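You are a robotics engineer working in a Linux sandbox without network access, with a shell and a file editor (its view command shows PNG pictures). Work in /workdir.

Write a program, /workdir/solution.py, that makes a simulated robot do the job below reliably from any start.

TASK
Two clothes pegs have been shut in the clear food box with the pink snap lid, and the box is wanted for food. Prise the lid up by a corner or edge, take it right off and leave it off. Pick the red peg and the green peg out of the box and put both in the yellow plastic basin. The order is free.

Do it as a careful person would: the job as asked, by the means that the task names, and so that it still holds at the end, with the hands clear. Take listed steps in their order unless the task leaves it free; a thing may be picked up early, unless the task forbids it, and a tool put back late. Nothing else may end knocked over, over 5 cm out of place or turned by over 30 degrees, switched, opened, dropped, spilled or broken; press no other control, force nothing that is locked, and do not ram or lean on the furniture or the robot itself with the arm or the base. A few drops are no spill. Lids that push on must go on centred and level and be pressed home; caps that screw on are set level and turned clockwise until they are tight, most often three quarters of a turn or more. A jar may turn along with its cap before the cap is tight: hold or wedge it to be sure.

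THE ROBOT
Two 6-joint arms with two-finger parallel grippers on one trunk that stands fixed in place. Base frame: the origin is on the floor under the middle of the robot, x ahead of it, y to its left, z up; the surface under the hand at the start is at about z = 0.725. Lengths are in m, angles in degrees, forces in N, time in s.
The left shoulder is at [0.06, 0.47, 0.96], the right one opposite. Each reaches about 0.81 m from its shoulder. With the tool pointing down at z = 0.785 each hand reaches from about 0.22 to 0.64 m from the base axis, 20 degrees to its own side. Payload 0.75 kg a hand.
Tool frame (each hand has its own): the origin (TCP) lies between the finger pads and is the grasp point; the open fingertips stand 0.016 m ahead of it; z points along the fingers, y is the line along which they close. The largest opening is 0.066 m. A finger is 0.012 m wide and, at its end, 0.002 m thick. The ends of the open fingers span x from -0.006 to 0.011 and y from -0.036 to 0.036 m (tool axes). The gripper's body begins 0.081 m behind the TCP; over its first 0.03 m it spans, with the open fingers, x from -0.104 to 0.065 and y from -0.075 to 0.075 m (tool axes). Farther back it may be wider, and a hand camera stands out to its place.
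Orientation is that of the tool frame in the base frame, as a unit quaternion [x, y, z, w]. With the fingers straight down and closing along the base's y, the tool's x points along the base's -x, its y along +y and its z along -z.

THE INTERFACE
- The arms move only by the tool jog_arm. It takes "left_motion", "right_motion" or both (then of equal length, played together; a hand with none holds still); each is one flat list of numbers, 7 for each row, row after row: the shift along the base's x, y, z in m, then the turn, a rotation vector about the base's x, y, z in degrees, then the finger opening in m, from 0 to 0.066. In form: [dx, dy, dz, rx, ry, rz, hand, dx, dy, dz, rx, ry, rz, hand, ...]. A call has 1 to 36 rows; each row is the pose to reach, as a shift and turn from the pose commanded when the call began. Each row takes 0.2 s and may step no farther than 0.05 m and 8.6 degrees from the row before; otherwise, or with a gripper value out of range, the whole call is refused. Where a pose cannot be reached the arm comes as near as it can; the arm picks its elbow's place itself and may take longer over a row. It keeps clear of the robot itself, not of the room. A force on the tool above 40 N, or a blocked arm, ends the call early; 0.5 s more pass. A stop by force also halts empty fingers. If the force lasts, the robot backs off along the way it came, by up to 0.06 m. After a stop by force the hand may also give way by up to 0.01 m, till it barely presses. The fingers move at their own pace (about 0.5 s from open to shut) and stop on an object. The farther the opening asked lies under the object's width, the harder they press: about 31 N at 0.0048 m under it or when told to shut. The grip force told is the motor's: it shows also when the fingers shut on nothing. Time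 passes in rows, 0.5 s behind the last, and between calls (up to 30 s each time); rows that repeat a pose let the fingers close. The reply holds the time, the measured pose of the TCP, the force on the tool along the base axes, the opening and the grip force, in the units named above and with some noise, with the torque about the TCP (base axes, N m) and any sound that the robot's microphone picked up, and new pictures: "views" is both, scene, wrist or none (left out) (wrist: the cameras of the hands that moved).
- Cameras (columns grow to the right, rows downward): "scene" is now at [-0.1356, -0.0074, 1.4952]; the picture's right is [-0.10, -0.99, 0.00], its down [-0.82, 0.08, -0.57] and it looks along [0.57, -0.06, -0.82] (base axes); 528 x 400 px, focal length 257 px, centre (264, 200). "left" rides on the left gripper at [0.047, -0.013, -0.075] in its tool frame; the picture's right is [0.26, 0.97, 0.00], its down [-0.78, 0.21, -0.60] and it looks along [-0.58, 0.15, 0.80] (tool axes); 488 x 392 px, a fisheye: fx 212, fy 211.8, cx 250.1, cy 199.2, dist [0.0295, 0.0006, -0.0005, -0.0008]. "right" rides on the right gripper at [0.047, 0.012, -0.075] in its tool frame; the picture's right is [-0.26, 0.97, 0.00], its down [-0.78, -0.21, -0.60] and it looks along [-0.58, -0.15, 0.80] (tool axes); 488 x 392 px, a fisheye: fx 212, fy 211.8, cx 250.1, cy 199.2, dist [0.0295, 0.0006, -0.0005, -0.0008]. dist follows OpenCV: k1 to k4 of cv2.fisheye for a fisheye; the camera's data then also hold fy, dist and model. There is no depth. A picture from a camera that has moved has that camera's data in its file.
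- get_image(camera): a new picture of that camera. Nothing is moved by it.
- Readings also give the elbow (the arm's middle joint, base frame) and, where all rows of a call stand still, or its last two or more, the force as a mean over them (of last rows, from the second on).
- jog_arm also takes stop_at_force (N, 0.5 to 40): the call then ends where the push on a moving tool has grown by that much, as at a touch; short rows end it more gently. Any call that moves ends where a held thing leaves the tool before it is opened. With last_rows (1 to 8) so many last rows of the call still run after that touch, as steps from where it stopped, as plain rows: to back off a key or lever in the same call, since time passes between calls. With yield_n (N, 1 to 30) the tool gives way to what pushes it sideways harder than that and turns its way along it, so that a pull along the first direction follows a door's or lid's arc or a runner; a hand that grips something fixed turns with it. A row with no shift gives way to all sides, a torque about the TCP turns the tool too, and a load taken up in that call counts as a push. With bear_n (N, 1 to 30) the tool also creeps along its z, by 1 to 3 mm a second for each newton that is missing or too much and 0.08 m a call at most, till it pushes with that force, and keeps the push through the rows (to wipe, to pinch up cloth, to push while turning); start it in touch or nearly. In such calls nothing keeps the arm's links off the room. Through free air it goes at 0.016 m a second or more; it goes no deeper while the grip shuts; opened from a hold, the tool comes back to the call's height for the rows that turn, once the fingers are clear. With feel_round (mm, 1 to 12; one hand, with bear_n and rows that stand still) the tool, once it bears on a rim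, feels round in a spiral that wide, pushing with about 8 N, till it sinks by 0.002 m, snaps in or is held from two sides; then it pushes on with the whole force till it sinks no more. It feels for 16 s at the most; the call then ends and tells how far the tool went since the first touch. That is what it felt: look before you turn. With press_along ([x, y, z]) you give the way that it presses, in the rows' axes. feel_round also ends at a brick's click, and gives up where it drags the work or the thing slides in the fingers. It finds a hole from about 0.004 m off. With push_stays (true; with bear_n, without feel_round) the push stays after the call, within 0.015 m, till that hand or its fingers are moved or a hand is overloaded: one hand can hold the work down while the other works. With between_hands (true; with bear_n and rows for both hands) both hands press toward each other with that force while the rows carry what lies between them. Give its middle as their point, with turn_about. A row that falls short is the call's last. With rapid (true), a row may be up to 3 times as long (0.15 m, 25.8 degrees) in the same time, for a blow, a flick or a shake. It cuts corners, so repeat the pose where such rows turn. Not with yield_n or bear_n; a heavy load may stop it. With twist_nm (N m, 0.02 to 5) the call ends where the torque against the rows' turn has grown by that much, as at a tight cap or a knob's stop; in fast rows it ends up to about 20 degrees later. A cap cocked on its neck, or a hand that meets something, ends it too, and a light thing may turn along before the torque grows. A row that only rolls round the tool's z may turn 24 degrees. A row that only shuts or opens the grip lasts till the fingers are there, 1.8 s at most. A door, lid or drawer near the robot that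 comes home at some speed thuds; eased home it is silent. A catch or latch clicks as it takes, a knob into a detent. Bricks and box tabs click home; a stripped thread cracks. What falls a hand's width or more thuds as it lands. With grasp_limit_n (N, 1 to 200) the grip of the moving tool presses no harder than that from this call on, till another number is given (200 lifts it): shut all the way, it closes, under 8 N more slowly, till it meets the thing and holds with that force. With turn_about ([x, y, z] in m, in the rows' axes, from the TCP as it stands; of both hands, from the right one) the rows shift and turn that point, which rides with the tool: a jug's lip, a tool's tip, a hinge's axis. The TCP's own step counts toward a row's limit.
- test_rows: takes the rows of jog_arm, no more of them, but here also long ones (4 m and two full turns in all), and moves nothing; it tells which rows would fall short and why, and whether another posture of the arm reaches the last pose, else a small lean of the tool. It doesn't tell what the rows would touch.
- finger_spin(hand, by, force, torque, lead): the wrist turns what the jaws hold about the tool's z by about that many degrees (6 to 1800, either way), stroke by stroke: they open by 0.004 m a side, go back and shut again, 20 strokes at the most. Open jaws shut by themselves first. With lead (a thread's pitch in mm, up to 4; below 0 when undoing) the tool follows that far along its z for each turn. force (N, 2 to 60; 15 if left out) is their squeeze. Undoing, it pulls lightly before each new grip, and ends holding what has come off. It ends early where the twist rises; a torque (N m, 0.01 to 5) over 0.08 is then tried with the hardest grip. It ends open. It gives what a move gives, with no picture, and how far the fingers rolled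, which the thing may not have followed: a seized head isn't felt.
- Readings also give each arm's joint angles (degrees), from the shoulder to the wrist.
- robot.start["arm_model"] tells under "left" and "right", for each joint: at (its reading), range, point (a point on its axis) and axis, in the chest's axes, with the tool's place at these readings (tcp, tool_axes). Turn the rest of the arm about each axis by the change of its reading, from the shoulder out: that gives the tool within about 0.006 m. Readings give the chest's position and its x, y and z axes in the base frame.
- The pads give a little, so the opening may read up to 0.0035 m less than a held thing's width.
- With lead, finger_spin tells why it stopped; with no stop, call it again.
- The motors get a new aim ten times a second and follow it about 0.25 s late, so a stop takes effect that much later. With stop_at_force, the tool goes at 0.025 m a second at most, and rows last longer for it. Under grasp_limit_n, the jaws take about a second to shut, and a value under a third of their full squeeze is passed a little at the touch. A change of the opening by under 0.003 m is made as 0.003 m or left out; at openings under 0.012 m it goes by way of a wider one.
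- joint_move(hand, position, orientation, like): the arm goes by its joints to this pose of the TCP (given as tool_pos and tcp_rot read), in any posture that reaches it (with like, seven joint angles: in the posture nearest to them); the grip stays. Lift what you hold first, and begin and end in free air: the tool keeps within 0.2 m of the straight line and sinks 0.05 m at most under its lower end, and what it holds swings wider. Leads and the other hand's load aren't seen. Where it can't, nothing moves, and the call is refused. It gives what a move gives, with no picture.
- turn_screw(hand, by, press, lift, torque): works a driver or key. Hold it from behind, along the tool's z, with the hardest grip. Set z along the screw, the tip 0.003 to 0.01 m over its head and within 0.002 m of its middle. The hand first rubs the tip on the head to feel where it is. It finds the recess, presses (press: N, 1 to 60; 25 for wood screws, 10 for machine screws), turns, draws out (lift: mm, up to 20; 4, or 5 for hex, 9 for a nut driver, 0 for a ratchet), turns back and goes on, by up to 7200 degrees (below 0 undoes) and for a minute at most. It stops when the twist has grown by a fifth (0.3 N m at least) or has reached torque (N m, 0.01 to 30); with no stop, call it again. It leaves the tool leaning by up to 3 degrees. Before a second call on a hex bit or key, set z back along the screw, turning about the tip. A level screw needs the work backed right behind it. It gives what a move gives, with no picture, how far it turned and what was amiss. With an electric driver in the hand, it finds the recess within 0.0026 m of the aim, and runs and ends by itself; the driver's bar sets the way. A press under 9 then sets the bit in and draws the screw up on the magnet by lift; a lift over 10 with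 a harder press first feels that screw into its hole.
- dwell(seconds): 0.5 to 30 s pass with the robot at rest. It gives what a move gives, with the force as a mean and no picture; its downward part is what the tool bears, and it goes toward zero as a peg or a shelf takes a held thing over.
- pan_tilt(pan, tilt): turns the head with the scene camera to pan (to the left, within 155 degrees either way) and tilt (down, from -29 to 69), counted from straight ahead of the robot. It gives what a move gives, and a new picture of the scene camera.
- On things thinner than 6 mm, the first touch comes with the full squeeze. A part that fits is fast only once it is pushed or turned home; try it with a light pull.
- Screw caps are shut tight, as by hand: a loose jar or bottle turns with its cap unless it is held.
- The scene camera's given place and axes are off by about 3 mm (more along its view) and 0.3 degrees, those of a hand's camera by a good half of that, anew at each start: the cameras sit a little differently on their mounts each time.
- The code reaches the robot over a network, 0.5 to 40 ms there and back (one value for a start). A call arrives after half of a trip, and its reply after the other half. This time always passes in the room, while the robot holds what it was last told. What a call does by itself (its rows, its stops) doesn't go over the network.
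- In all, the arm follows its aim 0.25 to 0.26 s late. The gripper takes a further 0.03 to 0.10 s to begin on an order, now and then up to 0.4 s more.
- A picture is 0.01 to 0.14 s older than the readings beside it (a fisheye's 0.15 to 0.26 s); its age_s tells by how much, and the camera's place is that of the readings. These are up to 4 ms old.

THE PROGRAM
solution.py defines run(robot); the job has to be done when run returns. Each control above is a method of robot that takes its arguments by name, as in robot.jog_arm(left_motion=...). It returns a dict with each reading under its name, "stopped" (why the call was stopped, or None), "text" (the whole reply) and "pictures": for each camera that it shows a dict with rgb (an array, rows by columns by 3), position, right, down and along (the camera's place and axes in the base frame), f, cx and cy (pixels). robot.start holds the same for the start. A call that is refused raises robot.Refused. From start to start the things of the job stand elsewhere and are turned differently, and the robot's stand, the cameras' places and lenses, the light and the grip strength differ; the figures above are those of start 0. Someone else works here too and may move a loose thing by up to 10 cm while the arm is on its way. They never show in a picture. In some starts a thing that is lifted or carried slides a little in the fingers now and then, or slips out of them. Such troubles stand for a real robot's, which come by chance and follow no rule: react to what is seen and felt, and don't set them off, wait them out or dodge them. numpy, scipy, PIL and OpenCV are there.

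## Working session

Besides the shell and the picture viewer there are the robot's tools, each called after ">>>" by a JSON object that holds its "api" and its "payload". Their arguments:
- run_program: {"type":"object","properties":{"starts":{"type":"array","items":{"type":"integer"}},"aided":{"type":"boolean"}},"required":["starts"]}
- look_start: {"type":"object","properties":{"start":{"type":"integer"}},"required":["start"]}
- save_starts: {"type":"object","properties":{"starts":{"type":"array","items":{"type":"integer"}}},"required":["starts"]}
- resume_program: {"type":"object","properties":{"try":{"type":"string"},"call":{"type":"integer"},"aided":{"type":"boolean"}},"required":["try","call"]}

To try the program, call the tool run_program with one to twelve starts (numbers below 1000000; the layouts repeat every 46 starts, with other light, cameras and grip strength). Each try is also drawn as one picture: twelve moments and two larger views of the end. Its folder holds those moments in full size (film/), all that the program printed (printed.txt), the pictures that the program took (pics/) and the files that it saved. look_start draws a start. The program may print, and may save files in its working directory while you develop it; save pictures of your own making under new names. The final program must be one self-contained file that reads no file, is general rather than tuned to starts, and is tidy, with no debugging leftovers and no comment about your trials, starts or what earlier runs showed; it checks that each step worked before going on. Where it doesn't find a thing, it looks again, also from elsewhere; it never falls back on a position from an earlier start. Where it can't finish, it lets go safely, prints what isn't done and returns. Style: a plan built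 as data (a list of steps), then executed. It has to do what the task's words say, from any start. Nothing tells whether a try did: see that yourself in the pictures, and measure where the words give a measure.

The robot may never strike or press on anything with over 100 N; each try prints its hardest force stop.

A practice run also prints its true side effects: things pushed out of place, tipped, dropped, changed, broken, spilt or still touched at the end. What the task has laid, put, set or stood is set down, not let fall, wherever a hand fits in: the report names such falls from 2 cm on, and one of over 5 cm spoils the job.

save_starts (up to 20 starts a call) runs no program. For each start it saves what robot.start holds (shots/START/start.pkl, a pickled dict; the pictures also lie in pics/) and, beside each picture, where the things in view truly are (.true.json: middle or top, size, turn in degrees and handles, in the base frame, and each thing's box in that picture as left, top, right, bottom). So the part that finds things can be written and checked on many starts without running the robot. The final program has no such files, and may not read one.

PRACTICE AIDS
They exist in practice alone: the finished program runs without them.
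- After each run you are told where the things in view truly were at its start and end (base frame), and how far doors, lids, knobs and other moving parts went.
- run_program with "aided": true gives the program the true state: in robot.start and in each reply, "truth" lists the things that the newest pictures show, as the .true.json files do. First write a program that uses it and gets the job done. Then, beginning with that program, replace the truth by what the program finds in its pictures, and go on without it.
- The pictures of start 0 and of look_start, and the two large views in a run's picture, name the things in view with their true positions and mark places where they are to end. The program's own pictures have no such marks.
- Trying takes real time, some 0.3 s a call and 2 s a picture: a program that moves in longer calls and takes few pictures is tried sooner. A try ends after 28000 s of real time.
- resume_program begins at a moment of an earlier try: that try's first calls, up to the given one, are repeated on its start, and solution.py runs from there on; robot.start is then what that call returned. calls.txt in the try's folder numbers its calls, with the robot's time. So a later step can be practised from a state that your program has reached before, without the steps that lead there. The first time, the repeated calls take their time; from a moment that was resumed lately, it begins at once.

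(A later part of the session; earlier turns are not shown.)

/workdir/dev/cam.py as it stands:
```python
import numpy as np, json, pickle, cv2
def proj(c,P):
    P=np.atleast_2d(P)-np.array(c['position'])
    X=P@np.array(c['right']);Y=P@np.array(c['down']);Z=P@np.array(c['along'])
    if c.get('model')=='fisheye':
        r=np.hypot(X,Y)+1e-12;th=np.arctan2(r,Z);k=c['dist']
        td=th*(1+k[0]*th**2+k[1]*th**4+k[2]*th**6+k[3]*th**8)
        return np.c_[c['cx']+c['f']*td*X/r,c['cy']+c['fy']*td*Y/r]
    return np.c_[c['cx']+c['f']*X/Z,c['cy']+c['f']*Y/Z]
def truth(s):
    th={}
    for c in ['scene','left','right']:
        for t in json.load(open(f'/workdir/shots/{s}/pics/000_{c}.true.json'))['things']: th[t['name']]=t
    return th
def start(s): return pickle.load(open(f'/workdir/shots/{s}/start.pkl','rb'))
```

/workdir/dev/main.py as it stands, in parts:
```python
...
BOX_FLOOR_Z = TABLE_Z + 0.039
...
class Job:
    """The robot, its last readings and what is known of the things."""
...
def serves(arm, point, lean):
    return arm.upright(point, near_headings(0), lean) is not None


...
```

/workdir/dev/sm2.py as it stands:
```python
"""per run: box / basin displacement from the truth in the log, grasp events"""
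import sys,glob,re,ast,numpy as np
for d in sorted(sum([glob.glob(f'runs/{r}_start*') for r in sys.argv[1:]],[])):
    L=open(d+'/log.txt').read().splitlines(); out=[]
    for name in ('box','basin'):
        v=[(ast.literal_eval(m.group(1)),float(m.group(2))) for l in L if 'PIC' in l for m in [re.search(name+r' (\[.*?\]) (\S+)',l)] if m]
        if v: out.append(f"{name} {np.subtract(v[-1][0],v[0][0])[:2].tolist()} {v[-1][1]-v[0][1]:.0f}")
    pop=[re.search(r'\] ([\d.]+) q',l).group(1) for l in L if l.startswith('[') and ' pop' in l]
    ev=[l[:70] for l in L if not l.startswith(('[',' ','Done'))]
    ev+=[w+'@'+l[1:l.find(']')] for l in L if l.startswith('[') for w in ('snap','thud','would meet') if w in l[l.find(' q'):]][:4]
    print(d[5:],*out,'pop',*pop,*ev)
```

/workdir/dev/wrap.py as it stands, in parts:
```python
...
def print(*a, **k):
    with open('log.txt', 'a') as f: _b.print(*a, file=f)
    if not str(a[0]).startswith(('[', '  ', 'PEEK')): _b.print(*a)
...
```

```bash
cd /workdir && cat > dev/t41.py <<'E'
import sys,numpy as np
sys.path.insert(0,'dev')
from main import *
from cam import truth,start
class R: Refused=RuntimeError
rows=[]
for S in range(46):
    r=R(); r.start=start(S); job=Job(r)
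    T={t['name']:np.array(t['centre']) for t in truth(S)} if callable(truth) else None
    box=T.get('food box',T.get('lid')); basin=T.get('plastic basin')
    p=np.r_[box[:2],BOX_FLOOR_Z]
    rows.append((box[1],S,box[:2],None if basin is None else basin[:2],[next((m for m in range(12,48,3) if serves(job.right,p+[dx,dy,0],m)),None) for dx,dy in ((-0.01,-0.005),(0.016,0.015))]))
for r in sorted(rows,key=lambda r:r[0]): print(*r[1:])
E
grep -n "def " dev/cam.py; python3 dev/t41.py 2>&1 | tail -50
```

```text
2:def proj(c,P):
10:def truth(s):
15:def start(s): return pickle.load(open(f'/workdir/shots/{s}/start.pkl','rb'))
Traceback (most recent call last):
  File "/workdir/dev/t41.py", line 9, in <module>
    T={t['name']:np.array(t['centre']) for t in truth(S)} if callable(truth) else None
       ~^^^^^^^^
TypeError: string indices must be integers, not 'str'
```

```bash
cd /workdir && sed -n 8,16p dev/cam.py; sed -i "s/T={t\['name'\].*/T={k:np.array(v['centre']) for k,v in truth(S).items()}/" dev/t41.py; python3 dev/t41.py 2>&1 | tail -50
```

```text
        return np.c_[c['cx']+c['f']*td*X/r,c['cy']+c['fy']*td*Y/r]
    return np.c_[c['cx']+c['f']*X/Z,c['cy']+c['f']*Y/Z]
def truth(s):
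    th={}
    for c in ['scene','left','right']:
        for t in json.load(open(f'/workdir/shots/{s}/pics/000_{c}.true.json'))['things']: th[t['name']]=t
    return th
def start(s): return pickle.load(open(f'/workdir/shots/{s}/start.pkl','rb'))
25 [0.4   0.017] [ 0.547 -0.244] [12, 21]
0 [0.45 0.02] [ 0.364 -0.228] [21, 27]
3 [0.486 0.05 ] [ 0.524 -0.233] [30, 39]
13 [0.416 0.05 ] [ 0.529 -0.24 ] [21, 27]
40 [0.463 0.05 ] [ 0.388 -0.2  ] [27, 33]
43 [0.508 0.05 ] [ 0.675 -0.225] [33, None]
44 [0.382 0.05 ] [ 0.523 -0.214] [18, 24]
30 [0.4   0.073] [ 0.375 -0.177] [24, 30]
4 [0.4   0.079] [ 0.579 -0.194] [24, 30]
26 [0.45  0.086] [ 0.605 -0.202] [30, 42]
9 [0.45  0.095] [ 0.573 -0.227] [33, None]
1 [0.408 0.1  ] [ 0.443 -0.183] [27, 36]
10 [0.526 0.1  ] [ 0.456 -0.176] [None, None]
14 [0.513 0.1  ] [ 0.572 -0.186] [None, None]
18 [0.554 0.1  ] [ 0.521 -0.196] [None, None]
20 [0.501 0.1  ] [ 0.553 -0.188] [None, None]
22 [0.477 0.1  ] [ 0.584 -0.196] [39, None]
23 [0.582 0.1  ] [ 0.651 -0.167] [None, None]
29 [0.494 0.1  ] [ 0.42  -0.184] [None, None]
33 [0.47 0.1 ] [ 0.619 -0.163] [36, None]
35 [0.49 0.1 ] [ 0.483 -0.178] [42, None]
37 [0.462 0.1  ] [ 0.393 -0.144] [36, None]
41 [0.486 0.1  ] [ 0.499 -0.193] [42, None]
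2 [0.4   0.109] [ 0.384 -0.127] [30, 36]
15 [0.45  0.148] [ 0.574 -0.135] [None, None]
16 [0.4   0.149] [ 0.517 -0.109] [39, None]
5 [0.526 0.15 ] [ 0.464 -0.134] [None, None]
7 [0.394 0.15 ] [ 0.389 -0.132] [39, None]
17 [0.539 0.15 ] [ 0.482 -0.103] [None, None]
21 [0.51 0.15] [ 0.541 -0.077] [None, None]
24 [0.405 0.15 ] [ 0.448 -0.129] [42, None]
39 [0.437 0.15 ] [ 0.472 -0.133] [None, None]
42 [0.45  0.163] [ 0.394 -0.124] [None, None]
27 [0.4   0.184] [ 0.404 -0.126] [None, None]
6 [0.45  0.191] [ 0.591 -0.131] [None, None]
32 [0.4   0.223] [ 0.402 -0.079] [None, None]
31 [0.45  0.224] [ 0.441 -0.134] [None, None]
19 [0.4   0.229] [ 0.49  -0.127] [None, None]
45 [0.45  0.231] [ 0.37 -0.05] [None, None]
11 [0.4   0.236] [ 0.463 -0.121] [None, None]
28 [0.45  0.236] [ 0.455 -0.056] [None, None]
12 [0.4   0.246] [ 0.352 -0.042] [None, None]
38 [0.4   0.275] [0.531 0.001] [None, None]
8 [0.4   0.294] [0.409 0.039] [None, None]
34 [0.4   0.331] [0.36  0.072] [None, None]
36 [0.4   0.336] [ 0.483 -0.014] [None, None]
```

>>> {"api": "run_program", "payload": {"starts": [239,242,253,254,255,256,257,259,260,270,273,274], "aided": true}}

```text
start 239: the program ran to its end; ended at 318 s after 259 calls; force stops 0; side effects: none; picture: runs/084_start239/film.png
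truly, at the start (base frame, m): food box middle [0.45, 0.095, 0.789], turned 90.0 degrees; plastic basin middle [0.573, -0.227, 0.751], turned 160.0 degrees; lid middle [0.45, 0.095, 0.816], turned 90.0 degrees; round chopping board middle [0.47, 0.095, 0.742], turned 90.0 degrees
truly, at the end (base frame, m): food box middle [0.465, 0.093, 0.789], turned 87.0 degrees; clothes peg middle [0.565, -0.248, 0.734], turned 82.0 degrees; plastic basin middle [0.574, -0.23, 0.751], turned 160.0 degrees; tea cup middle [0.552, -0.619, 0.781], turned 90.0 degrees; tea cup middle [0.558, -0.695, 0.781], turned 90.0 degrees; lid middle [0.429, 0.339, 0.73], turned 92.0 degrees; tea cup middle [0.623, -0.698, 0.781], turned 90.0 degrees; teapot lid middle [0.718, -0.666, 0.888], turned -120.0 degrees; tea tray middle [0.665, -0.55, 0.742], turned 87.0 degrees
truly, parts that move: clothes peg jaw turns from 0 (shut) to 26 (open) degrees: -0 at the start, -0 to -0 on the way, -0 at the end; clothes peg jaw turns from 0 (shut) to 26 (open) degrees: -0 at the start, -0 to -0 on the way, -0 at the end; clothes peg jaw turns from 0 (shut) to 26 (open) degrees: -0 at the start, -0 to -0 on the way, -0 at the end; clothes peg jaw turns from 0 (shut) to 26 (open) degrees: -0 at the start, -0 to -0 on the way, -0 at the end; clothes peg jaw turns from 0 (shut) to 26 (open) degrees: -0 at the start, -0 to -0 on the way, -0 at the end; clothes peg jaw turns from 0 (shut) to 26 (open) degrees: -0 at the start, -0 to -0 on the way, -0 at the end; clothes peg jaw turns from 0 (shut) to 26 (open) degrees: -0 at the start, -0 to -0 on the way, -0 at the end; clothes peg jaw turns from 0 (shut) to 26 (open) degrees: -0 at the start, -0 to -0 on the way, -0 at the end
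Done: the lid is off and both pegs are in the basin.

start 242: the program ran to its end; ended at 258 s after 207 calls; force stops 1, the hardest at 44 N; side effects: none; picture: runs/084_start242/film.png
truly, at the start (base frame, m): food box middle [0.4, 0.246, 0.789], turned 90.0 degrees; plastic basin middle [0.352, -0.042, 0.751], turned 116.0 degrees; lid middle [0.4, 0.246, 0.816], turned 90.0 degrees; round chopping board middle [0.42, 0.246, 0.742], turned 90.0 degrees; clothes peg middle [0.601, 0.44, 0.73], turned 90.0 degrees; clothes peg jaw middle [0.601, 0.451, 0.73], turned to -0.0 degrees (shut 0.0, open 26.0)
truly, at the end (base frame, m): food box middle [0.422, 0.227, 0.789], turned 97.0 degrees; clothes peg middle [0.344, -0.046, 0.734], turned 97.0 degrees; plastic basin middle [0.347, -0.026, 0.751], turned 115.0 degrees; clothes peg middle [0.346, -0.019, 0.734], turned 97.0 degrees; tea cup middle [0.502, -0.569, 0.781], turned 90.0 degrees; lid middle [0.413, 0.515, 0.73], turned 92.0 degrees; tea cup middle [0.508, -0.645, 0.781], turned 90.0 degrees; tea cup middle [0.573, -0.648, 0.781], turned 90.0 degrees; garlic clove middle [0.486, -0.77, 0.732], turned 111.0 degrees; teapot lid middle [0.668, -0.616, 0.888], turned -120.0 degrees; garlic clove middle [0.527, -0.772, 0.732], turned 161.0 degrees; tea tray middle [0.615, -0.5, 0.742], turned 87.0 degrees; teapot middle [0.67, -0.613, 0.818], turned -120.0 degrees; stone pestle middle [0.584, -0.799, 0.8], turned 90.0 degrees; round chopping board middle [0.42, 0.246, 0.742], turned 90.0 degrees
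truly, parts that move: clothes peg jaw turns from 0 (shut) to 26 (open) degrees: -0 at the start, -0 to -0 on the way, -0 at the end; clothes peg jaw turns from 0 (shut) to 26 (open) degrees: -0 at the start, -0 to -0 on the way, -0 at the end; clothes peg jaw turns from 0 (shut) to 26 (open) degrees: -0 at the start, -0 to -0 on the way, -0 at the end; clothes peg jaw turns from 0 (shut) to 26 (open) degrees: -0 at the start, -0 to -0 on the way, -0 at the end; clothes peg jaw turns from 0 (shut) to 26 (open) degrees: -0 at the start, -0 to -0 on the way, -0 at the end; clothes peg jaw turns from 0 (shut) to 26 (open) degrees: -0 at the start, -0 to -0 on the way, -0 at the end; clothes peg jaw turns from 0 (shut) to 26 (open) degrees: -0 at the start, -0 to -0 on the way, -0 at the end; clothes peg jaw turns from 0 (shut) to 26 (open) degrees: -0 at the start, -0 to -0 on the way, -0 at the end
prise the lid up: the box does not stay between the hands
prise the lid up: stopped in row 1 (left hand): the force on the tool passed its limit at 44 N (the readings are from after the stop); the commanded pose is now the measured one
Done: the lid is off and both pegs are in the basin.

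start 253: the program ran to its end; ended at 407 s after 333 calls; force stops 0; side effects: none; picture: runs/084_start253/film.png
truly, at the start (base frame, m): food box middle [0.582, 0.1, 0.789], turned 90.0 degrees; plastic basin middle [0.651, -0.167, 0.751], turned 65.0 degrees; lid middle [0.582, 0.1, 0.816], turned 90.0 degrees; round chopping board middle [0.602, 0.1, 0.742], turned 90.0 degrees
truly, at the end (base frame, m): food box middle [0.574, 0.116, 0.789], turned 100.0 degrees; clothes peg middle [0.568, 0.106, 0.769], turned 99.0 degrees; plastic basin middle [0.649, -0.167, 0.751], turned 65.0 degrees; tea cup middle [0.552, -0.569, 0.781], turned 90.0 degrees; tea cup middle [0.558, -0.645, 0.781], turned 90.0 degrees; tea cup middle [0.623, -0.648, 0.781], turned 90.0 degrees; lid middle [0.464, 0.312, 0.73], turned 91.0 degrees; teapot lid middle [0.718, -0.616, 0.888], turned -120.0 degrees; tea tray middle [0.665, -0.5, 0.742], turned 87.0 degrees; stone pestle middle [0.634, -0.799, 0.8], turned 90.0 degrees; teapot middle [0.72, -0.613, 0.818], turned -120.0 degrees
truly, parts that move: clothes peg jaw turns from 0 (shut) to 26 (open) degrees: -0 at the start, -0 to -0 on the way, -0 at the end; clothes peg jaw turns from 0 (shut) to 26 (open) degrees: -0 at the start, -0 to -0 on the way, -0 at the end; clothes peg jaw turns from 0 (shut) to 26 (open) degrees: -0 at the start, -0 to -0 on the way, -0 at the end; clothes peg jaw turns from 0 (shut) to 26 (open) degrees: -0 at the start, -0 to -0 on the way, -0 at the end; clothes peg jaw turns from 0 (shut) to 26 (open) degrees: -0 at the start, -0 to -0 on the way, -0 at the end; clothes peg jaw turns from 0 (shut) to 26 (open) degrees: -0 at the start, -0 to -0 on the way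, -0 at the end; clothes peg jaw turns from 0 (shut) to 26 (open) degrees: -0 at the start, -0 to -0 on the way, -0 at the end; clothes peg jaw turns from 0 (shut) to 26 (open) degrees: -0 at the start, -0 to -0 on the way, -0 at the end
put the green peg in the basin: the left hand does not see the green peg where it was
put the red peg in the basin: the left hand does not see the red peg where it was
put the red peg in the basin: the right hand does not see the red peg where it was
put the red peg in the basin: the left hand does not see the red peg where it was
put the red peg in the basin: the right hand does not see the red peg where it was
put the red peg in the basin: the left hand does not see the red peg where it was
put the red peg in the basin: the right hand does not see the red peg where it was
put the red peg in the basin: the left hand does not see the red peg where it was
put the red peg in the basin: the right hand does not see the red peg where it was
Not done: put the red peg in the basin; check the basin; clear the hands

start 254: the program ran to its end; ended at 317 s after 260 calls; force stops 0; side effects: none; picture: runs/084_start254/film.png
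truly, at the start (base frame, m): food box middle [0.405, 0.15, 0.789], turned 90.0 degrees; plastic basin middle [0.448, -0.129, 0.751], turned 41.0 degrees; lid middle [0.405, 0.15, 0.816], turned 90.0 degrees; round chopping board middle [0.425, 0.15, 0.742], turned 90.0 degrees; clothes peg middle [0.606, 0.344, 0.73], turned 90.0 degrees; clothes peg jaw middle [0.606, 0.355, 0.73], turned to -0.0 degrees (shut 0.0, open 26.0)
truly, at the end (base frame, m): food box middle [0.41, 0.133, 0.789], turned 88.0 degrees; clothes peg middle [0.434, -0.145, 0.734], turned 81.0 degrees; plastic basin middle [0.444, -0.128, 0.751], turned 42.0 degrees; clothes peg middle [0.438, -0.12, 0.734], turned 83.0 degrees; tea cup middle [0.458, -0.595, 0.781], turned 90.0 degrees; tea cup middle [0.452, -0.519, 0.781], turned 90.0 degrees; tea cup middle [0.523, -0.598, 0.781], turned 90.0 degrees; lid middle [0.304, 0.397, 0.73], turned 87.0 degrees; teapot lid middle [0.618, -0.566, 0.888], turned -120.0 degrees; garlic clove middle [0.436, -0.72, 0.732], turned 111.0 degrees; garlic clove middle [0.434, -0.754, 0.732], turned 136.0 degrees; garlic clove middle [0.477, -0.722, 0.732], turned 161.0 degrees; stone pestle middle [0.534, -0.749, 0.8], turned 90.0 degrees; teapot middle [0.62, -0.563, 0.818], turned -120.0 degrees; tea tray middle [0.565, -0.45, 0.742], turned 87.0 degrees; stone mortar middle [0.534, -0.854, 0.767], turned 90.0 degrees
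truly, parts that move: clothes peg jaw turns from 0 (shut) to 26 (open) degrees: -0 at the start, -0 to -0 on the way, -0 at the end; clothes peg jaw turns from 0 (shut) to 26 (open) degrees: -0 at the start, -0 to -0 on the way, -0 at the end; clothes peg jaw turns from 0 (shut) to 26 (open) degrees: -0 at the start, -0 to -0 on the way, -0 at the end; clothes peg jaw turns from 0 (shut) to 26 (open) degrees: -0 at the start, -0 to -0 on the way, -0 at the end; clothes peg jaw turns from 0 (shut) to 26 (open) degrees: -0 at the start, -0 to -0 on the way, -0 at the end; clothes peg jaw turns from 0 (shut) to 26 (open) degrees: -0 at the start, -0 to -0 on the way, -0 at the end; clothes peg jaw turns from 0 (shut) to 26 (open) degrees: -0 at the start, -0 to -0 on the way, -0 at the end; clothes peg jaw turns from 0 (shut) to 26 (open) degrees: -0 at the start, -0 to -0 on the way, -0 at the end
Done: the lid is off and both pegs are in the basin.

start 255: the program ran to its end; ended at 213 s after 173 calls; force stops 0; side effects: none; picture: runs/084_start255/film.png
truly, at the start (base frame, m): food box middle [0.4, 0.017, 0.789], turned 90.0 degrees; plastic basin middle [0.547, -0.244, 0.751], turned 97.0 degrees; lid middle [0.4, 0.017, 0.816], turned 90.0 degrees; round chopping board middle [0.42, 0.017, 0.742], turned 90.0 degrees; clothes peg middle [0.601, 0.211, 0.73], turned 90.0 degrees; clothes peg jaw middle [0.601, 0.222, 0.73], turned to -0.0 degrees (shut 0.0, open 26.0)
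truly, at the end (base frame, m): food box middle [0.404, 0.023, 0.789], turned 94.0 degrees; clothes peg middle [0.539, -0.26, 0.734], turned 102.0 degrees; plastic basin middle [0.547, -0.244, 0.751], turned 97.0 degrees; clothes peg middle [0.541, -0.234, 0.734], turned 96.0 degrees; tea cup middle [0.501, -0.619, 0.781], turned 90.0 degrees; tea cup middle [0.508, -0.695, 0.781], turned 90.0 degrees; tea cup middle [0.572, -0.698, 0.781], turned 90.0 degrees; teapot lid middle [0.668, -0.666, 0.888], turned -120.0 degrees; tea tray middle [0.615, -0.55, 0.742], turned 87.0 degrees; lid middle [0.382, 0.272, 0.73], turned 89.0 degrees; teapot middle [0.669, -0.663, 0.818], turned -120.0 degrees; stone pestle middle [0.584, -0.849, 0.8], turned 90.0 degrees
truly, parts that move: clothes peg jaw turns from 0 (shut) to 26 (open) degrees: -0 at the start, -0 to -0 on the way, -0 at the end; clothes peg jaw turns from 0 (shut) to 26 (open) degrees: -0 at the start, -0 to -0 on the way, -0 at the end; clothes peg jaw turns from 0 (shut) to 26 (open) degrees: -0 at the start, -0 to -0 on the way, -0 at the end; clothes peg jaw turns from 0 (shut) to 26 (open) degrees: -0 at the start, -0 to -0 on the way, -0 at the end; clothes peg jaw turns from 0 (shut) to 26 (open) degrees: -0 at the start, -0 to -0 on the way, -0 at the end; clothes peg jaw turns from 0 (shut) to 26 (open) degrees: -0 at the start, -0 to -0 on the way, -0 at the end; clothes peg jaw turns from 0 (shut) to 26 (open) degrees: -0 at the start, -0 to -0 on the way, -0 at the end; clothes peg jaw turns from 0 (shut) to 26 (open) degrees: -0 at the start, -0 to -0 on the way, -0 at the end
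Done: the lid is off and both pegs are in the basin.

start 256: the program ran to its end; ended at 68 s after 50 calls; force stops 0; side effects: none; picture: runs/084_start256/film.png
truly, at the start (base frame, m): food box middle [0.45, 0.086, 0.789], turned 90.0 degrees; plastic basin middle [0.605, -0.202, 0.751], turned -26.0 degrees; lid middle [0.45, 0.086, 0.816], turned 90.0 degrees; round chopping board middle [0.47, 0.086, 0.742], turned 90.0 degrees; clothes peg middle [0.651, 0.28, 0.73], turned 90.0 degrees; clothes peg jaw middle [0.651, 0.291, 0.73], turned to -0.0 degrees (shut 0.0, open 26.0)
truly, at the end (base frame, m): food box middle [0.448, 0.069, 0.789], turned 93.0 degrees; clothes peg middle [0.441, 0.064, 0.769], turned 92.0 degrees; plastic basin middle [0.605, -0.202, 0.751], turned -26.0 degrees; clothes peg middle [0.463, 0.085, 0.769], turned 91.0 degrees; tea cup middle [0.551, -0.619, 0.781], turned 90.0 degrees; tea cup middle [0.558, -0.695, 0.781], turned 90.0 degrees; tea cup middle [0.622, -0.698, 0.781], turned 90.0 degrees; teapot lid middle [0.718, -0.666, 0.888], turned -120.0 degrees; tea tray middle [0.665, -0.55, 0.742], turned 87.0 degrees
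truly, parts that move: clothes peg jaw turns from 0 (shut) to 26 (open) degrees: -0 at the start, -0 to -0 on the way, -0 at the end; clothes peg jaw turns from 0 (shut) to 26 (open) degrees: -0 at the start, -0 to -0 on the way, -0 at the end; clothes peg jaw turns from 0 (shut) to 26 (open) degrees: -0 at the start, -0 to -0 on the way, -0 at the end; clothes peg jaw turns from 0 (shut) to 26 (open) degrees: -0 at the start, -0 to -0 on the way, -0 at the end; clothes peg jaw turns from 0 (shut) to 26 (open) degrees: -0 at the start, -0 to -0 on the way, -0 at the end; clothes peg jaw turns from 0 (shut) to 26 (open) degrees: -0 at the start, -0 to -0 on the way, -0 at the end; clothes peg jaw turns from 0 (shut) to 26 (open) degrees: -0 at the start, -0 to -0 on the way, -0 at the end; clothes peg jaw turns from 0 (shut) to 26 (open) degrees: -0 at the start, -0 to -0 on the way, -0 at the end
push the box back: the left hand does not reach the box
push the box back: the left hand does not reach the box
push the box back: the left hand does not reach the box
Not done: push the box back; take the lid off; put the green peg in the basin; put the red peg in the basin; check the basin; clear the hands

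start 257: the program ran to its end; ended at 310 s after 254 calls; force stops 0; side effects: none; picture: runs/084_start257/film.png
truly, at the start (base frame, m): food box middle [0.4, 0.184, 0.789], turned 90.0 degrees; plastic basin middle [0.404, -0.126, 0.751], turned -113.0 degrees; lid middle [0.4, 0.184, 0.816], turned 90.0 degrees; round chopping board middle [0.42, 0.184, 0.742], turned 90.0 degrees; clothes peg middle [0.601, 0.378, 0.73], turned 90.0 degrees; clothes peg jaw middle [0.601, 0.389, 0.73], turned to -0.0 degrees (shut 0.0, open 26.0)
truly, at the end (base frame, m): food box middle [0.409, 0.163, 0.789], turned 85.0 degrees; clothes peg middle [0.392, -0.139, 0.731], turned -6.0 degrees; plastic basin middle [0.402, -0.125, 0.751], turned -113.0 degrees; clothes peg middle [0.398, -0.118, 0.734], turned 90.0 degrees; tea cup middle [0.501, -0.569, 0.781], turned 90.0 degrees; tea cup middle [0.508, -0.645, 0.781], turned 90.0 degrees; lid middle [0.36, 0.439, 0.73], turned 92.0 degrees; tea cup middle [0.572, -0.648, 0.781], turned 90.0 degrees; garlic clove middle [0.485, -0.77, 0.732], turned 111.0 degrees; teapot lid middle [0.668, -0.616, 0.888], turned -120.0 degrees; garlic clove middle [0.526, -0.772, 0.732], turned 161.0 degrees; tea tray middle [0.615, -0.5, 0.742], turned 87.0 degrees; teapot middle [0.669, -0.613, 0.818], turned -120.0 degrees; stone pestle middle [0.584, -0.799, 0.8], turned 90.0 degrees
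truly, parts that move: clothes peg jaw turns from 0 (shut) to 26 (open) degrees: -0 at the start, -0 to -0 on the way, -0 at the end; clothes peg jaw turns from 0 (shut) to 26 (open) degrees: -0 at the start, -0 to -0 on the way, -0 at the end; clothes peg jaw turns from 0 (shut) to 26 (open) degrees: -0 at the start, -0 to -0 on the way, -0 at the end; clothes peg jaw turns from 0 (shut) to 26 (open) degrees: -0 at the start, -0 to -0 on the way, -0 at the end; clothes peg jaw turns from 0 (shut) to 26 (open) degrees: -0 at the start, -0 to -0 on the way, -0 at the end; clothes peg jaw turns from 0 (shut) to 26 (open) degrees: -0 at the start, -0 to -0 on the way, -0 at the end; clothes peg jaw turns from 0 (shut) to 26 (open) degrees: -0 at the start, -0 to -0 on the way, -0 at the end; clothes peg jaw turns from 0 (shut) to 26 (open) degrees: -0 at the start, -0 to -0 on the way, -0 at the end
Done: the lid is off and both pegs are in the basin.

start 259: the program ran to its end; ended at 335 s after 274 calls; force stops 0; side effects: none; picture: runs/084_start259/film.png
truly, at the start (base frame, m): food box middle [0.494, 0.1, 0.789], turned 90.0 degrees; plastic basin middle [0.42, -0.184, 0.751], turned 20.0 degrees; lid middle [0.494, 0.1, 0.816], turned 90.0 degrees; round chopping board middle [0.514, 0.1, 0.742], turned 90.0 degrees; clothes peg middle [0.695, 0.294, 0.73], turned 90.0 degrees; clothes peg jaw middle [0.695, 0.305, 0.73], turned to -0.0 degrees (shut 0.0, open 26.0)
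truly, at the end (base frame, m): food box middle [0.501, 0.076, 0.789], turned 88.0 degrees; clothes peg middle [0.383, -0.285, 0.734], turned 90.0 degrees; plastic basin middle [0.393, -0.271, 0.751], turned 21.0 degrees; clothes peg middle [0.387, -0.261, 0.734], turned 87.0 degrees; tea cup middle [0.551, -0.569, 0.781], turned 90.0 degrees; tea cup middle [0.558, -0.645, 0.781], turned 90.0 degrees; lid middle [0.406, 0.324, 0.73], turned 89.0 degrees; tea cup middle [0.622, -0.648, 0.781], turned 90.0 degrees; garlic clove middle [0.535, -0.77, 0.732], turned 111.0 degrees; clothes peg jaw middle [0.383, -0.274, 0.734], turned to -0.0 degrees (shut 0.0, open 26.0); teapot lid middle [0.718, -0.616, 0.888], turned -120.0 degrees; garlic clove middle [0.576, -0.772, 0.732], turned 161.0 degrees; clothes peg jaw middle [0.387, -0.25, 0.734], turned to -0.0 degrees (shut 0.0, open 26.0); tea tray middle [0.665, -0.5, 0.742], turned 87.0 degrees; stone pestle middle [0.634, -0.799, 0.8], turned 90.0 degrees; teapot middle [0.719, -0.613, 0.818], turned -120.0 degrees
truly, parts that move: clothes peg jaw turns from 0 (shut) to 26 (open) degrees: -0 at the start, -0 to -0 on the way, -0 at the end; clothes peg jaw turns from 0 (shut) to 26 (open) degrees: -0 at the start, -0 to -0 on the way, -0 at the end; clothes peg jaw turns from 0 (shut) to 26 (open) degrees: -0 at the start, -0 to -0 on the way, -0 at the end; clothes peg jaw turns from 0 (shut) to 26 (open) degrees: -0 at the start, -0 to -0 on the way, -0 at the end; clothes peg jaw turns from 0 (shut) to 26 (open) degrees: -0 at the start, -0 to -0 on the way, -0 at the end; clothes peg jaw turns from 0 (shut) to 26 (open) degrees: -0 at the start, -0 to -0 on the way, -0 at the end; clothes peg jaw turns from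 0 (shut) to 26 (open) degrees: -0 at the start, -0 to -0 on the way, -0 at the end; clothes peg jaw turns from 0 (shut) to 26 (open) degrees: -0 at the start, -0 to -0 on the way, -0 at the end
put the green peg in the basin: the right hand does not see the basin where it was
Done: the lid is off and both pegs are in the basin.

start 260: the program ran to its end; ended at 191 s after 143 calls; force stops 0; side effects: food box was pushed out of place; picture: runs/084_start260/film.png
truly, at the start (base frame, m): food box middle [0.4, 0.073, 0.789], turned 90.0 degrees; plastic basin middle [0.375, -0.177, 0.751], turned 11.0 degrees; lid middle [0.4, 0.073, 0.816], turned 90.0 degrees; round chopping board middle [0.42, 0.073, 0.742], turned 90.0 degrees; clothes peg middle [0.601, 0.267, 0.73], turned 90.0 degrees; clothes peg jaw middle [0.601, 0.278, 0.73], turned to -0.0 degrees (shut 0.0, open 26.0)
truly, at the end (base frame, m): food box middle [0.402, 0.002, 0.789], turned 96.0 degrees; clothes peg middle [0.389, 0.001, 0.769], turned 100.0 degrees; plastic basin middle [0.375, -0.177, 0.751], turned 11.0 degrees; clothes peg middle [0.408, 0.029, 0.769], turned 96.0 degrees; tea cup middle [0.502, -0.669, 0.781], turned 90.0 degrees; tea cup middle [0.508, -0.745, 0.781], turned 90.0 degrees; tea cup middle [0.573, -0.748, 0.781], turned 90.0 degrees; tea tray middle [0.615, -0.6, 0.742], turned 87.0 degrees; teapot lid middle [0.668, -0.716, 0.888], turned -120.0 degrees; teapot middle [0.67, -0.713, 0.818], turned -120.0 degrees
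truly, parts that move: clothes peg jaw turns from 0 (shut) to 26 (open) degrees: -0 at the start, -0 to -0 on the way, -0 at the end; clothes peg jaw turns from 0 (shut) to 26 (open) degrees: -0 at the start, -0 to -0 on the way, -0 at the end; clothes peg jaw turns from 0 (shut) to 26 (open) degrees: -0 at the start, -0 to -0 on the way, -0 at the end; clothes peg jaw turns from 0 (shut) to 26 (open) degrees: -0 at the start, -0 to -0 on the way, -0 at the end; clothes peg jaw turns from 0 (shut) to 26 (open) degrees: -0 at the start, -0 to -0 on the way, -0 at the end; clothes peg jaw turns from 0 (shut) to 26 (open) degrees: -0 at the start, -0 to -0 on the way, -0 at the end; clothes peg jaw turns from 0 (shut) to 26 (open) degrees: -0 at the start, -0 to -0 on the way, -0 at the end; clothes peg jaw turns from 0 (shut) to 26 (open) degrees: -0 at the start, -0 to -0 on the way, -0 at the end
take the lid off: the fingers did not get the loose lid
take the lid off: the fingers did not get the loose lid
take the lid off: the fingers did not get the loose lid
take the lid off: the fingers did not get the loose lid
take the lid off: the fingers did not get the loose lid
take the lid off: the fingers did not get the loose lid
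Not done: take the lid off; put the green peg in the basin; put the red peg in the basin; check the basin; clear the hands

start 270: the program ran to its end; ended at 314 s after 258 calls; force stops 0; side effects: none; picture: runs/084_start270/film.png
truly, at the start (base frame, m): food box middle [0.463, 0.05, 0.789], turned 90.0 degrees; plastic basin middle [0.388, -0.2, 0.751], turned 19.0 degrees; lid middle [0.463, 0.05, 0.816], turned 90.0 degrees; round chopping board middle [0.483, 0.05, 0.742], turned 90.0 degrees; clothes peg middle [0.664, 0.244, 0.73], turned 90.0 degrees; clothes peg jaw middle [0.664, 0.255, 0.73], turned to -0.0 degrees (shut 0.0, open 26.0)
truly, at the end (base frame, m): food box middle [0.466, 0.038, 0.789], turned 89.0 degrees; clothes peg middle [0.368, -0.214, 0.734], turned 87.0 degrees; plastic basin middle [0.379, -0.202, 0.751], turned 21.0 degrees; clothes peg middle [0.374, -0.19, 0.734], turned 90.0 degrees; tea cup middle [0.502, -0.619, 0.781], turned 90.0 degrees; tea cup middle [0.508, -0.695, 0.781], turned 90.0 degrees; tea cup middle [0.573, -0.698, 0.781], turned 90.0 degrees; teapot lid middle [0.668, -0.666, 0.888], turned -120.0 degrees; tea tray middle [0.615, -0.55, 0.742], turned 87.0 degrees; lid middle [0.377, 0.286, 0.73], turned 92.0 degrees; teapot middle [0.67, -0.663, 0.818], turned -120.0 degrees; garlic clove middle [0.525, -0.855, 0.732], turned -174.0 degrees
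truly, parts that move: clothes peg jaw turns from 0 (shut) to 26 (open) degrees: -0 at the start, -0 to -0 on the way, -0 at the end; clothes peg jaw turns from 0 (shut) to 26 (open) degrees: -0 at the start, -0 to -0 on the way, -0 at the end; clothes peg jaw turns from 0 (shut) to 26 (open) degrees: -0 at the start, -0 to -0 on the way, -0 at the end; clothes peg jaw turns from 0 (shut) to 26 (open) degrees: -0 at the start, -0 to -0 on the way, -0 at the end; clothes peg jaw turns from 0 (shut) to 26 (open) degrees: -0 at the start, -0 to -0 on the way, -0 at the end; clothes peg jaw turns from 0 (shut) to 26 (open) degrees: -0 at the start, -0 to -0 on the way, -0 at the end; clothes peg jaw turns from 0 (shut) to 26 (open) degrees: -0 at the start, -0 to -0 on the way, -0 at the end; clothes peg jaw turns from 0 (shut) to 26 (open) degrees: -0 at the start, -0 to -0 on the way, -0 at the end
Done: the lid is off and both pegs are in the basin.

start 273: the program ran to its end; ended at 409 s after 335 calls; force stops 0; side effects: none; picture: runs/084_start273/film.png
truly, at the start (base frame, m): food box middle [0.508, 0.05, 0.789], turned 90.0 degrees; plastic basin middle [0.675, -0.225, 0.751], turned -137.0 degrees; lid middle [0.508, 0.05, 0.816], turned 90.0 degrees; round chopping board middle [0.528, 0.05, 0.742], turned 90.0 degrees
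truly, at the end (base frame, m): food box middle [0.519, 0.037, 0.789], turned 88.0 degrees; clothes peg middle [0.674, -0.237, 0.743], turned 175.0 degrees; plastic basin middle [0.672, -0.226, 0.751], turned -138.0 degrees; tea cup middle [0.501, -0.619, 0.781], turned 90.0 degrees; tea cup middle [0.508, -0.695, 0.781], turned 90.0 degrees; tea cup middle [0.572, -0.698, 0.781], turned 90.0 degrees; teapot lid middle [0.668, -0.666, 0.888], turned -120.0 degrees; tea tray middle [0.615, -0.55, 0.742], turned 87.0 degrees; lid middle [0.434, 0.282, 0.73], turned 95.0 degrees; teapot middle [0.669, -0.663, 0.818], turned -120.0 degrees; stone pestle middle [0.584, -0.849, 0.8], turned 90.0 degrees
truly, parts that move: clothes peg jaw turns from 0 (shut) to 26 (open) degrees: -0 at the start, -0 to -0 on the way, -0 at the end; clothes peg jaw turns from 0 (shut) to 26 (open) degrees: -0 at the start, -0 to -0 on the way, -0 at the end; clothes peg jaw turns from 0 (shut) to 26 (open) degrees: -0 at the start, -0 to -0 on the way, -0 at the end; clothes peg jaw turns from 0 (shut) to 26 (open) degrees: -0 at the start, -0 to -0 on the way, -0 at the end; clothes peg jaw turns from 0 (shut) to 26 (open) degrees: -0 at the start, -0 to -0 on the way, -0 at the end; clothes peg jaw turns from 0 (shut) to 26 (open) degrees: -0 at the start, -0 to -0 on the way, -0 at the end; clothes peg jaw turns from 0 (shut) to 26 (open) degrees: -0 at the start, -0 to -0 on the way, -0 at the end; clothes peg jaw turns from 0 (shut) to 26 (open) degrees: -0 at the start, -0 to -0 on the way, -0 at the end
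put the red peg in the basin: the left hand does not see the red peg where it was
put the red peg in the basin: the right hand does not see the red peg where it was
put the red peg in the basin: the left hand does not see the red peg where it was
put the red peg in the basin: the right hand does not see the red peg where it was
Done: the lid is off and both pegs are in the basin.

start 274: the program ran to its end; ended at 217 s after 175 calls; force stops 0; side effects: none; picture: runs/084_start274/film.png
truly, at the start (base frame, m): food box middle [0.382, 0.05, 0.789], turned 90.0 degrees; plastic basin middle [0.523, -0.214, 0.751], turned 13.0 degrees; lid middle [0.382, 0.05, 0.816], turned 90.0 degrees; round chopping board middle [0.402, 0.05, 0.742], turned 90.0 degrees; clothes peg middle [0.583, 0.244, 0.73], turned 90.0 degrees; clothes peg jaw middle [0.583, 0.255, 0.73], turned to -0.0 degrees (shut 0.0, open 26.0)
truly, at the end (base frame, m): food box middle [0.398, 0.056, 0.789], turned 94.0 degrees; clothes peg middle [0.514, -0.232, 0.734], turned 96.0 degrees; plastic basin middle [0.521, -0.216, 0.751], turned 13.0 degrees; clothes peg middle [0.516, -0.208, 0.734], turned 88.0 degrees; tea cup middle [0.552, -0.619, 0.781], turned 90.0 degrees; tea cup middle [0.558, -0.695, 0.781], turned 90.0 degrees; lid middle [0.414, 0.316, 0.73], turned 94.0 degrees; tea cup middle [0.623, -0.698, 0.781], turned 90.0 degrees; teapot lid middle [0.718, -0.666, 0.888], turned -120.0 degrees; tea tray middle [0.665, -0.55, 0.742], turned 87.0 degrees
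truly, parts that move: clothes peg jaw turns from 0 (shut) to 26 (open) degrees: -0 at the start, -0 to -0 on the way, -0 at the end; clothes peg jaw turns from 0 (shut) to 26 (open) degrees: -0 at the start, -0 to -0 on the way, -0 at the end; clothes peg jaw turns from 0 (shut) to 26 (open) degrees: -0 at the start, -0 to -0 on the way, -0 at the end; clothes peg jaw turns from 0 (shut) to 26 (open) degrees: -0 at the start, -0 to -0 on the way, -0 at the end; clothes peg jaw turns from 0 (shut) to 26 (open) degrees: -0 at the start, -0 to -0 on the way, -0 at the end; clothes peg jaw turns from 0 (shut) to 26 (open) degrees: -0 at the start, -0 to -0 on the way, -0 at the end; clothes peg jaw turns from 0 (shut) to 26 (open) degrees: -0 at the start, -0 to -0 on the way, -0 at the end; clothes peg jaw turns from 0 (shut) to 26 (open) degrees: -0 at the start, -0 to -0 on the way, -0 at the end
Done: the lid is off and both pegs are in the basin.
```

```bash
cd /workdir && python3 dev/sm2.py 084 | cut -c1-200; echo; grep -n -E "PIC|FIND" runs/084_start256/log.txt | cut -c1-220; echo; grep -n -E "PIC|FIND|^put|^take" runs/084_start253/log.txt | cut -c1-220 | sed -n 14,80p
```

```text
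084_start239 box [15, -2] -3 basin [1, -3] 0 pop 0.0203
084_start242 box [22, -19] 7 basin [-5, 16] -1 pop 0.0425 prise the lid up: the box does not stay between the hands prise the lid up: stopped in row 1 (left hand): the force on the tool 
084_start253 box [-8, 16] 10 basin [-2, 0] 0 pop 0.0213 put the green peg in the basin: the left hand does not see the green p put the red peg in the basin: the left hand does not see the red peg w pu
084_start254 box [5, -17] -2 basin [-4, 1] 1 pop 0.0209
084_start255 box [4, 6] 4 basin [0, 0] 0 pop 0.0313
084_start256 box [-2, -17] 3 basin [0, 0] 0 pop 0.0215 push the box back: the left hand does not reach the box push the box back: the left hand does not reach the box push the box back: the left hand 
084_start257 box [9, -21] -5 basin [-2, 1] 0 pop 0.021
084_start259 box [7, -24] -2 basin [-27, -87] 1 pop 0.0204 put the green peg in the basin: the right hand does not see the basin 
084_start260 box [-1, -56] 5 basin [0, 0] 0 pop 0.0314 take the lid off: the fingers did not get the loose lid take the lid off: the fingers did not get the loose lid take the lid off: the fingers did
084_start270 box [3, -12] -1 basin [-9, -2] 2 pop 0.0208
084_start273 box [11, -13] -2 basin [-3, -1] -1 pop 0.0209 put the red peg in the basin: the left hand does not see the red peg w put the red peg in the basin: the right hand does not see the red peg 
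084_start274 box [16, 6] 4 basin [-2, -2] 0 pop 0.0205

5:  PIC #1 scene box [450, 86, 789] 90 0 | basin [605, -202, 751] -26 0
6:   FIND #1 basin ([598, -205, 779], [-6.6, 0.8, 166.8], 'moved', [98, -205, 3]) 0.1
7:   FIND #1 lid ([445, 81, 816], [0.1, -0.4, 0.6], 'moved', [-55, 81, 0]) 0.0
13:  PIC #2 right box [450, 86, 789] 90 0 | basin [605, -202, 751] -26 0 | lid [450, 86, 816] 90 0 | peg [651, 280, 730] 90 0
14:   FIND #2 lid ([450, 77, 812], [-1.6, -0.6, 0.1], 'moved', [6, -3, -5]) 0.1
17:  PIC #3 right box [450, 86, 789] 90 0 | basin [605, -202, 751] -26 0 | lid [450, 86, 816] 90 0 | peg [651, 280, 730] 90 0
18:   FIND #3 lid ([450, 79, 811], [-1.6, -0.2, 0.3], 'moved', [-1, 2, -1]) 0.0
23:  PIC #4 left box [450, 86, 789] 90 0 | peg [441, 80, 769] 90 0 | basin [605, -202, 751] -26 0 | peg [466, 100, 769] 90 0 | lid [450, 86, 816] 90 0 | peg [651, 280, 730] 90 0
24:   FIND #4 lid ([465, 96, 828], [-3.4, 2.1, 3.0], 'moved', [20, 15, 11]) 0.1
27:  PIC #5 left box [450, 86, 789] 90 0 | peg [441, 80, 769] 90 0 | basin [605, -202, 751] -26 0 | peg [466, 100, 769] 90 0 | lid [450, 86, 816] 90 0 | peg [651, 280, 730] 90 0
28:   FIND #5 lid ([468, 90, 828], [-4.0, 2.2, 2.8], 'moved', [3, -6, 0]) 0.0
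62:  PIC #6 scene box [448, 69, 789] 93 0 | peg [441, 64, 769] 92 0 | basin [605, -202, 751] -26 0 | peg [463, 85, 769] 91 0
63:   FIND #6 basin ([598, -205, 779], [-6.3, 0.5, 163.1], 'moved', [98, -205, 3]) 0.1
64:   FIND #6 lid ([435, 52, 818], [0.3, -4.0, 9.3], 'moved', [-65, 52, 2]) 0.1
66:  PIC #7 scene box [448, 69, 789] 93 0 | peg [441, 64, 769] 92 0 | basin [605, -202, 751] -26 0 | peg [463, 85, 769] 91 0
67:   FIND #7 basin ([598, -205, 779], [-6.2, 0.7, 164.3], 'moved', [98, -205, 3]) 0.0
68:   FIND #7 lid ([435, 52, 818], [0.3, -4.0, 9.4], 'moved', [-65, 52, 2]) 0.0
70:  PIC #8 scene box [448, 69, 789] 93 0 | peg [441, 64, 769] 92 0 | basin [605, -202, 751] -26 0 | peg [463, 85, 769] 91 0
71:   FIND #8 basin ([598, -204, 779], [-6.4, 0.7, 163.6], 'moved', [98, -204, 3]) 0.1
72:   FIND #8 lid ([435, 52, 818], [0.3, -4.0, 9.2], 'moved', [-65, 52, 2]) 0.1

62:   FIND #6 lid ([589, 95, 819], [0.3, -1.1, 1.5], 'moved', [89, 95, 3]) 0.1
66:  PIC #7 left box [583, 99, 789] 91 0 | basin [651, -167, 751] 65 0 | peg [598, 114, 769] 90 0 | lid [582, 99, 817] 91 0 | peg [783, 294, 730] 90 0
67:   FIND #7 lid ([587, 99, 826], [-1.9, 0.3, 0.6], 'moved', [-2, 4, 7]) 0.0
71:  PIC #8 left box [583, 99, 789] 91 0 | peg [574, 94, 769] 91 0 | basin [651, -167, 751] 65 0 | peg [598, 114, 769] 90 0 | lid [582, 99, 817] 91 0 | peg [783, 294, 730] 90 0
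72:   FIND #8 lid ([587, 102, 826], [-1.8, 0.4, -0.6], 'moved', [0, 3, 0]) 0.0
88:  PIC #9 scene box [584, 96, 789] 90 0 | peg [575, 90, 769] 90 0 | basin [651, -167, 751] 65 0 | peg [600, 110, 769] 89 0 | lid [464, 312, 730] 91 0
89:   FIND #9 basin ([658, -172, 778], [-4.5, 0.1, 169.4], 'moved', [158, -172, 2]) 0.1
90:   FIND #9 lid ([455, 302, 752], [-1.0, 2.6, -0.2], 'moved', [-45, 302, -24]) 0.0
94:  PIC #10 left box [584, 96, 789] 90 0 | peg [575, 90, 769] 90 0 | basin [651, -167, 751] 65 0 | peg [600, 110, 769] 89 0 | lid [464, 312, 730] 91 0 | peg [783, 294, 730] 90 0
95:   FIND #10 green peg ([603, 122, 759], [0.1, 0.6, 0.1], 'moved', [15, 27, -13]) 0.4
96:   FIND #10 red peg ([584, 101, 751], [-0.2, 0.3, 0.5], 'moved', [-19, -21, -8]) 0.3
100:  PIC #11 left box [584, 96, 789] 90 0 | peg [575, 90, 769] 90 0 | basin [651, -167, 751] 65 0 | peg [600, 110, 769] 89 0 | lid [464, 312, 730] 91 0 | peg [783, 294, 730] 90 0
101:   FIND #11 green peg ([602, 121, 762], [-0.2, 1.1, 0.4], 'moved', [-1, -1, 3]) 0.1
102:   FIND #11 red peg ([586, 97, 752], [-0.4, -0.4, 0.9], 'moved', [2, -4, 1]) 0.6
107:  PIC #12 left box [583, 96, 790] 90 1 | peg [575, 91, 771] 89 1 | basin [651, -167, 751] 65 0 | peg [599, 110, 771] 89 1 | lid [464, 312, 730] 91 0 | peg [783, 294, 730] 90 0
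108:   FIND #12 green peg None 0.6
109:put the green peg in the basin: the left hand does not see the green peg where it was
114:  PIC #13 scene box [580, 107, 789] 93 0 | peg [572, 100, 769] 93 0 | basin [651, -167, 751] 65 0 | peg [593, 121, 769] 92 0 | lid [464, 312, 730] 91 0
115:   FIND #13 basin ([658, -172, 778], [-4.4, 0.1, 169.5], 'moved', [158, -172, 2]) 0.1
116:   FIND #13 lid ([454, 301, 753], [-1.5, 2.5, -0.7], 'moved', [-46, 301, -23]) 0.1
117:  PIC #14 scene box [580, 107, 789] 93 0 | peg [572, 100, 769] 93 0 | basin [651, -167, 751] 65 0 | peg [593, 121, 769] 92 0 | lid [464, 312, 730] 91 0
121:  PIC #15 left box [580, 107, 789] 93 0 | peg [572, 100, 769] 93 0 | basin [651, -167, 751] 65 0 | peg [593, 121, 769] 92 0 | lid [464, 312, 730] 91 0 | peg [783, 294, 730] 90 0
122:   FIND #15 green peg ([597, 132, 759], [-1.0, 1.0, 3.3], 'moved', [-29, 4, 9]) 0.3
123:   FIND #15 red peg ([582, 107, 748], [0.3, -0.1, 4.3], 'moved', [-14, -25, -11]) 0.1
128:  PIC #16 left box [580, 107, 789] 93 0 | peg [572, 100, 769] 93 0 | basin [651, -167, 751] 65 0 | peg [593, 121, 769] 92 0 | lid [464, 312, 730] 91 0 | peg [783, 294, 730] 90 0
129:   FIND #16 green peg ([598, 131, 760], [-0.3, 1.1, 3.2], 'moved', [1, 0, 0]) 0.1
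130:   FIND #16 red peg ([582, 107, 752], [0.0, -0.3, 4.3], 'moved', [-1, 0, 3]) 0.5
135:  PIC #17 left box [575, 113, 789] 91 0 | peg [568, 105, 769] 90 0 | basin [651, -167, 751] 65 0 | peg [590, 125, 769] 90 0 | lid [464, 312, 730] 91 0 | peg [783, 294, 730] 90 0
136:   FIND #17 green peg ([591, 135, 764], [0.6, 1.0, 0.6], 'moved', [-6, 4, 4]) 0.4
137:   FIND #17 red peg ([572, 113, 761], [-1.1, 3.2, 0.8], 'moved', [-10, 6, 9]) 0.1
169:  PIC #18 right box [577, 109, 789] 90 0 | peg [569, 101, 769] 89 0 | basin [651, -167, 751] 65 0 | peg [370, -9, 730] 92 0 | lid [464, 312, 730] 91 0
170:   FIND #18 green peg ([374, -6, 725], [0.5, 0.4, 0.7], 'moved', [-2, -8, -14]) 0.1
171:   FIND #18 red peg None 0.0
176:  PIC #19 right box [577, 109, 789] 90 0 | peg [569, 101, 769] 89 0 | basin [651, -167, 751] 65 0 | peg [370, -9, 730] 92 0 | lid [464, 312, 730] 91 0
177:   FIND #19 green peg ([375, -6, 726], [1.3, 0.6, 0.9], 'moved', [1, 0, 1]) 0.1
178:   FIND #19 red peg None 0.0
182:  PIC #20 right box [577, 109, 789] 90 0 | peg [569, 101, 769] 89 0 | basin [651, -167, 751] 65 0 | peg [370, -9, 730] 92 0 | lid [464, 312, 730] 91 0
183:   FIND #20 green peg ([375, -6, 728], [0.2, 1.4, 0.8], 'moved', [0, 0, 2]) 0.1
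184:   FIND #20 red peg None 0.0
201:  PIC #21 right box [577, 109, 789] 90 0 | peg [569, 101, 769] 89 0 | basin [651, -167, 751] 65 0 | peg [577, -198, 865] 95 23 | lid [464, 312, 730] 91 0
202:   FIND #21 basin ([639, -171, 788], [1.2, -1.0, 169.5], 'moved', [-20, 1, 11]) 0.1
206:  PIC #22 right box [577, 109, 789] 90 0 | peg [569, 101, 769] 89 0 | basin [651, -167, 751] 65 0 | peg [606, -171, 811] 92 17 | lid [464, 312, 730] 91 0
207:   FIND #22 basin ([642, -168, 786], [0.9, -0.3, 169.4], 'moved', [4, 3, -3]) 0.1
222:  PIC #23 right box [577, 109, 789] 90 0 | peg [569, 101, 769] 89 0 | basin [649, -167, 751] 65 0 | peg [646, -160, 734] 90 0 | lid [464, 312, 730] 91 0
223:   FIND #23 basin ([639, -169, 788], [1.3, -0.4, 169.5], 'moved', [-3, -1, 3]) 0.0
230:  PIC #24 left box [577, 109, 789] 90 0 | peg [569, 101, 769] 89 0 | basin [649, -167, 751] 65 0 | peg [646, -160, 734] 90 0 | lid [464, 312, 730] 91 0 | peg [783, 294, 730] 90 0
231:   FIND #24 red peg ([576, 112, 752], [0.0, 0.3, 0.2], 'moved', [-13, 17, -20]) 0.5
232:   FIND #24 green peg None 0.0
236:  PIC #25 left box [577, 109, 789] 90 0 | peg [569, 101, 769] 89 0 | basin [649, -167, 751] 65 0 | peg [646, -160, 734] 90 0 | lid [464, 312, 730] 91 0 | peg [783, 294, 730] 90 0
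237:   FIND #25 red peg ([580, 110, 752], [-0.1, -0.1, 0.3], 'moved', [4, -2, 0]) 0.3
238:   FIND #25 green peg None 0.0
242:  PIC #26 left box [577, 111, 789] 92 0 | peg [569, 103, 769] 91 0 | basin [649, -167, 751] 65 0 | peg [646, -160, 734] 90 0 | lid [464, 312, 730] 91 0 | peg [783, 294, 730] 90 0
243:   FIND #26 red peg None 0.1
244:put the red peg in the basin: the left hand does not see the red peg where it was
249:  PIC #27 scene box [576, 111, 789] 93 0 | peg [568, 103, 769] 92 0 | basin [649, -167, 751] 65 0 | peg [646, -160, 734] 90 0 | lid [464, 312, 730] 91 0
250:   FIND #27 basin ([656, -170, 778], [-4.8, 0.6, 170.9], 'moved', [156, -170, 2]) 0.1
251:   FIND #27 lid ([454, 301, 753], [-1.2, 2.4, -0.4], 'moved', [-46, 301, -23]) 0.0
252:  PIC #28 scene box [576, 111, 789] 93 0 | peg [568, 103, 769] 92 0 | basin [649, -167, 751] 65 0 | peg [646, -160, 734] 90 0 | lid [464, 312, 730] 91 0
253:  PIC #29 scene box [576, 111, 789] 93 0 | peg [568, 103, 769] 92 0 | basin [649, -167, 751] 65 0 | peg [646, -160, 734] 90 0 | lid [464, 312, 730] 91 0
254:  PIC #30 scene box [576, 111, 789] 93 0 | peg [568, 103, 769] 92 0 | basin [649, -167, 751] 65 0 | peg [646, -160, 734] 90 0 | lid [464, 312, 730] 91 0
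255:  PIC #31 scene box [576, 111, 789] 93 0 | peg [568, 103, 769] 92 0 | basin [649, -167, 751] 65 0 | peg [646, -160, 734] 90 0 | lid [464, 312, 730] 91 0
259:  PIC #32 right box [576, 111, 789] 93 0 | peg [568, 103, 769] 92 0 | basin [649, -167, 751] 65 0 | peg [646, -160, 734] 90 0 | lid [464, 312, 730] 91 0
260:   FIND #32 basin ([638, -171, 786], [0.7, -1.4, 171.0], 'moved', [-18, 0, 8]) 0.1
265:  PIC #33 right box [576, 111, 789] 93 0 | peg [568, 103, 769] 92 0 | basin [649, -167, 751] 65 0 | peg [646, -160, 734] 90 0 | lid [464, 312, 730] 91 0
266:   FIND #33 red peg None 0.0
267:put the red peg in the basin: the right hand does not see the red peg where it was
272:  PIC #34 scene box [576, 111, 789] 93 0 | peg [568, 103, 769] 92 0 | basin [649, -167, 751] 65 0 | peg [646, -160, 734] 90 0 | lid [464, 312, 730] 91 0
```

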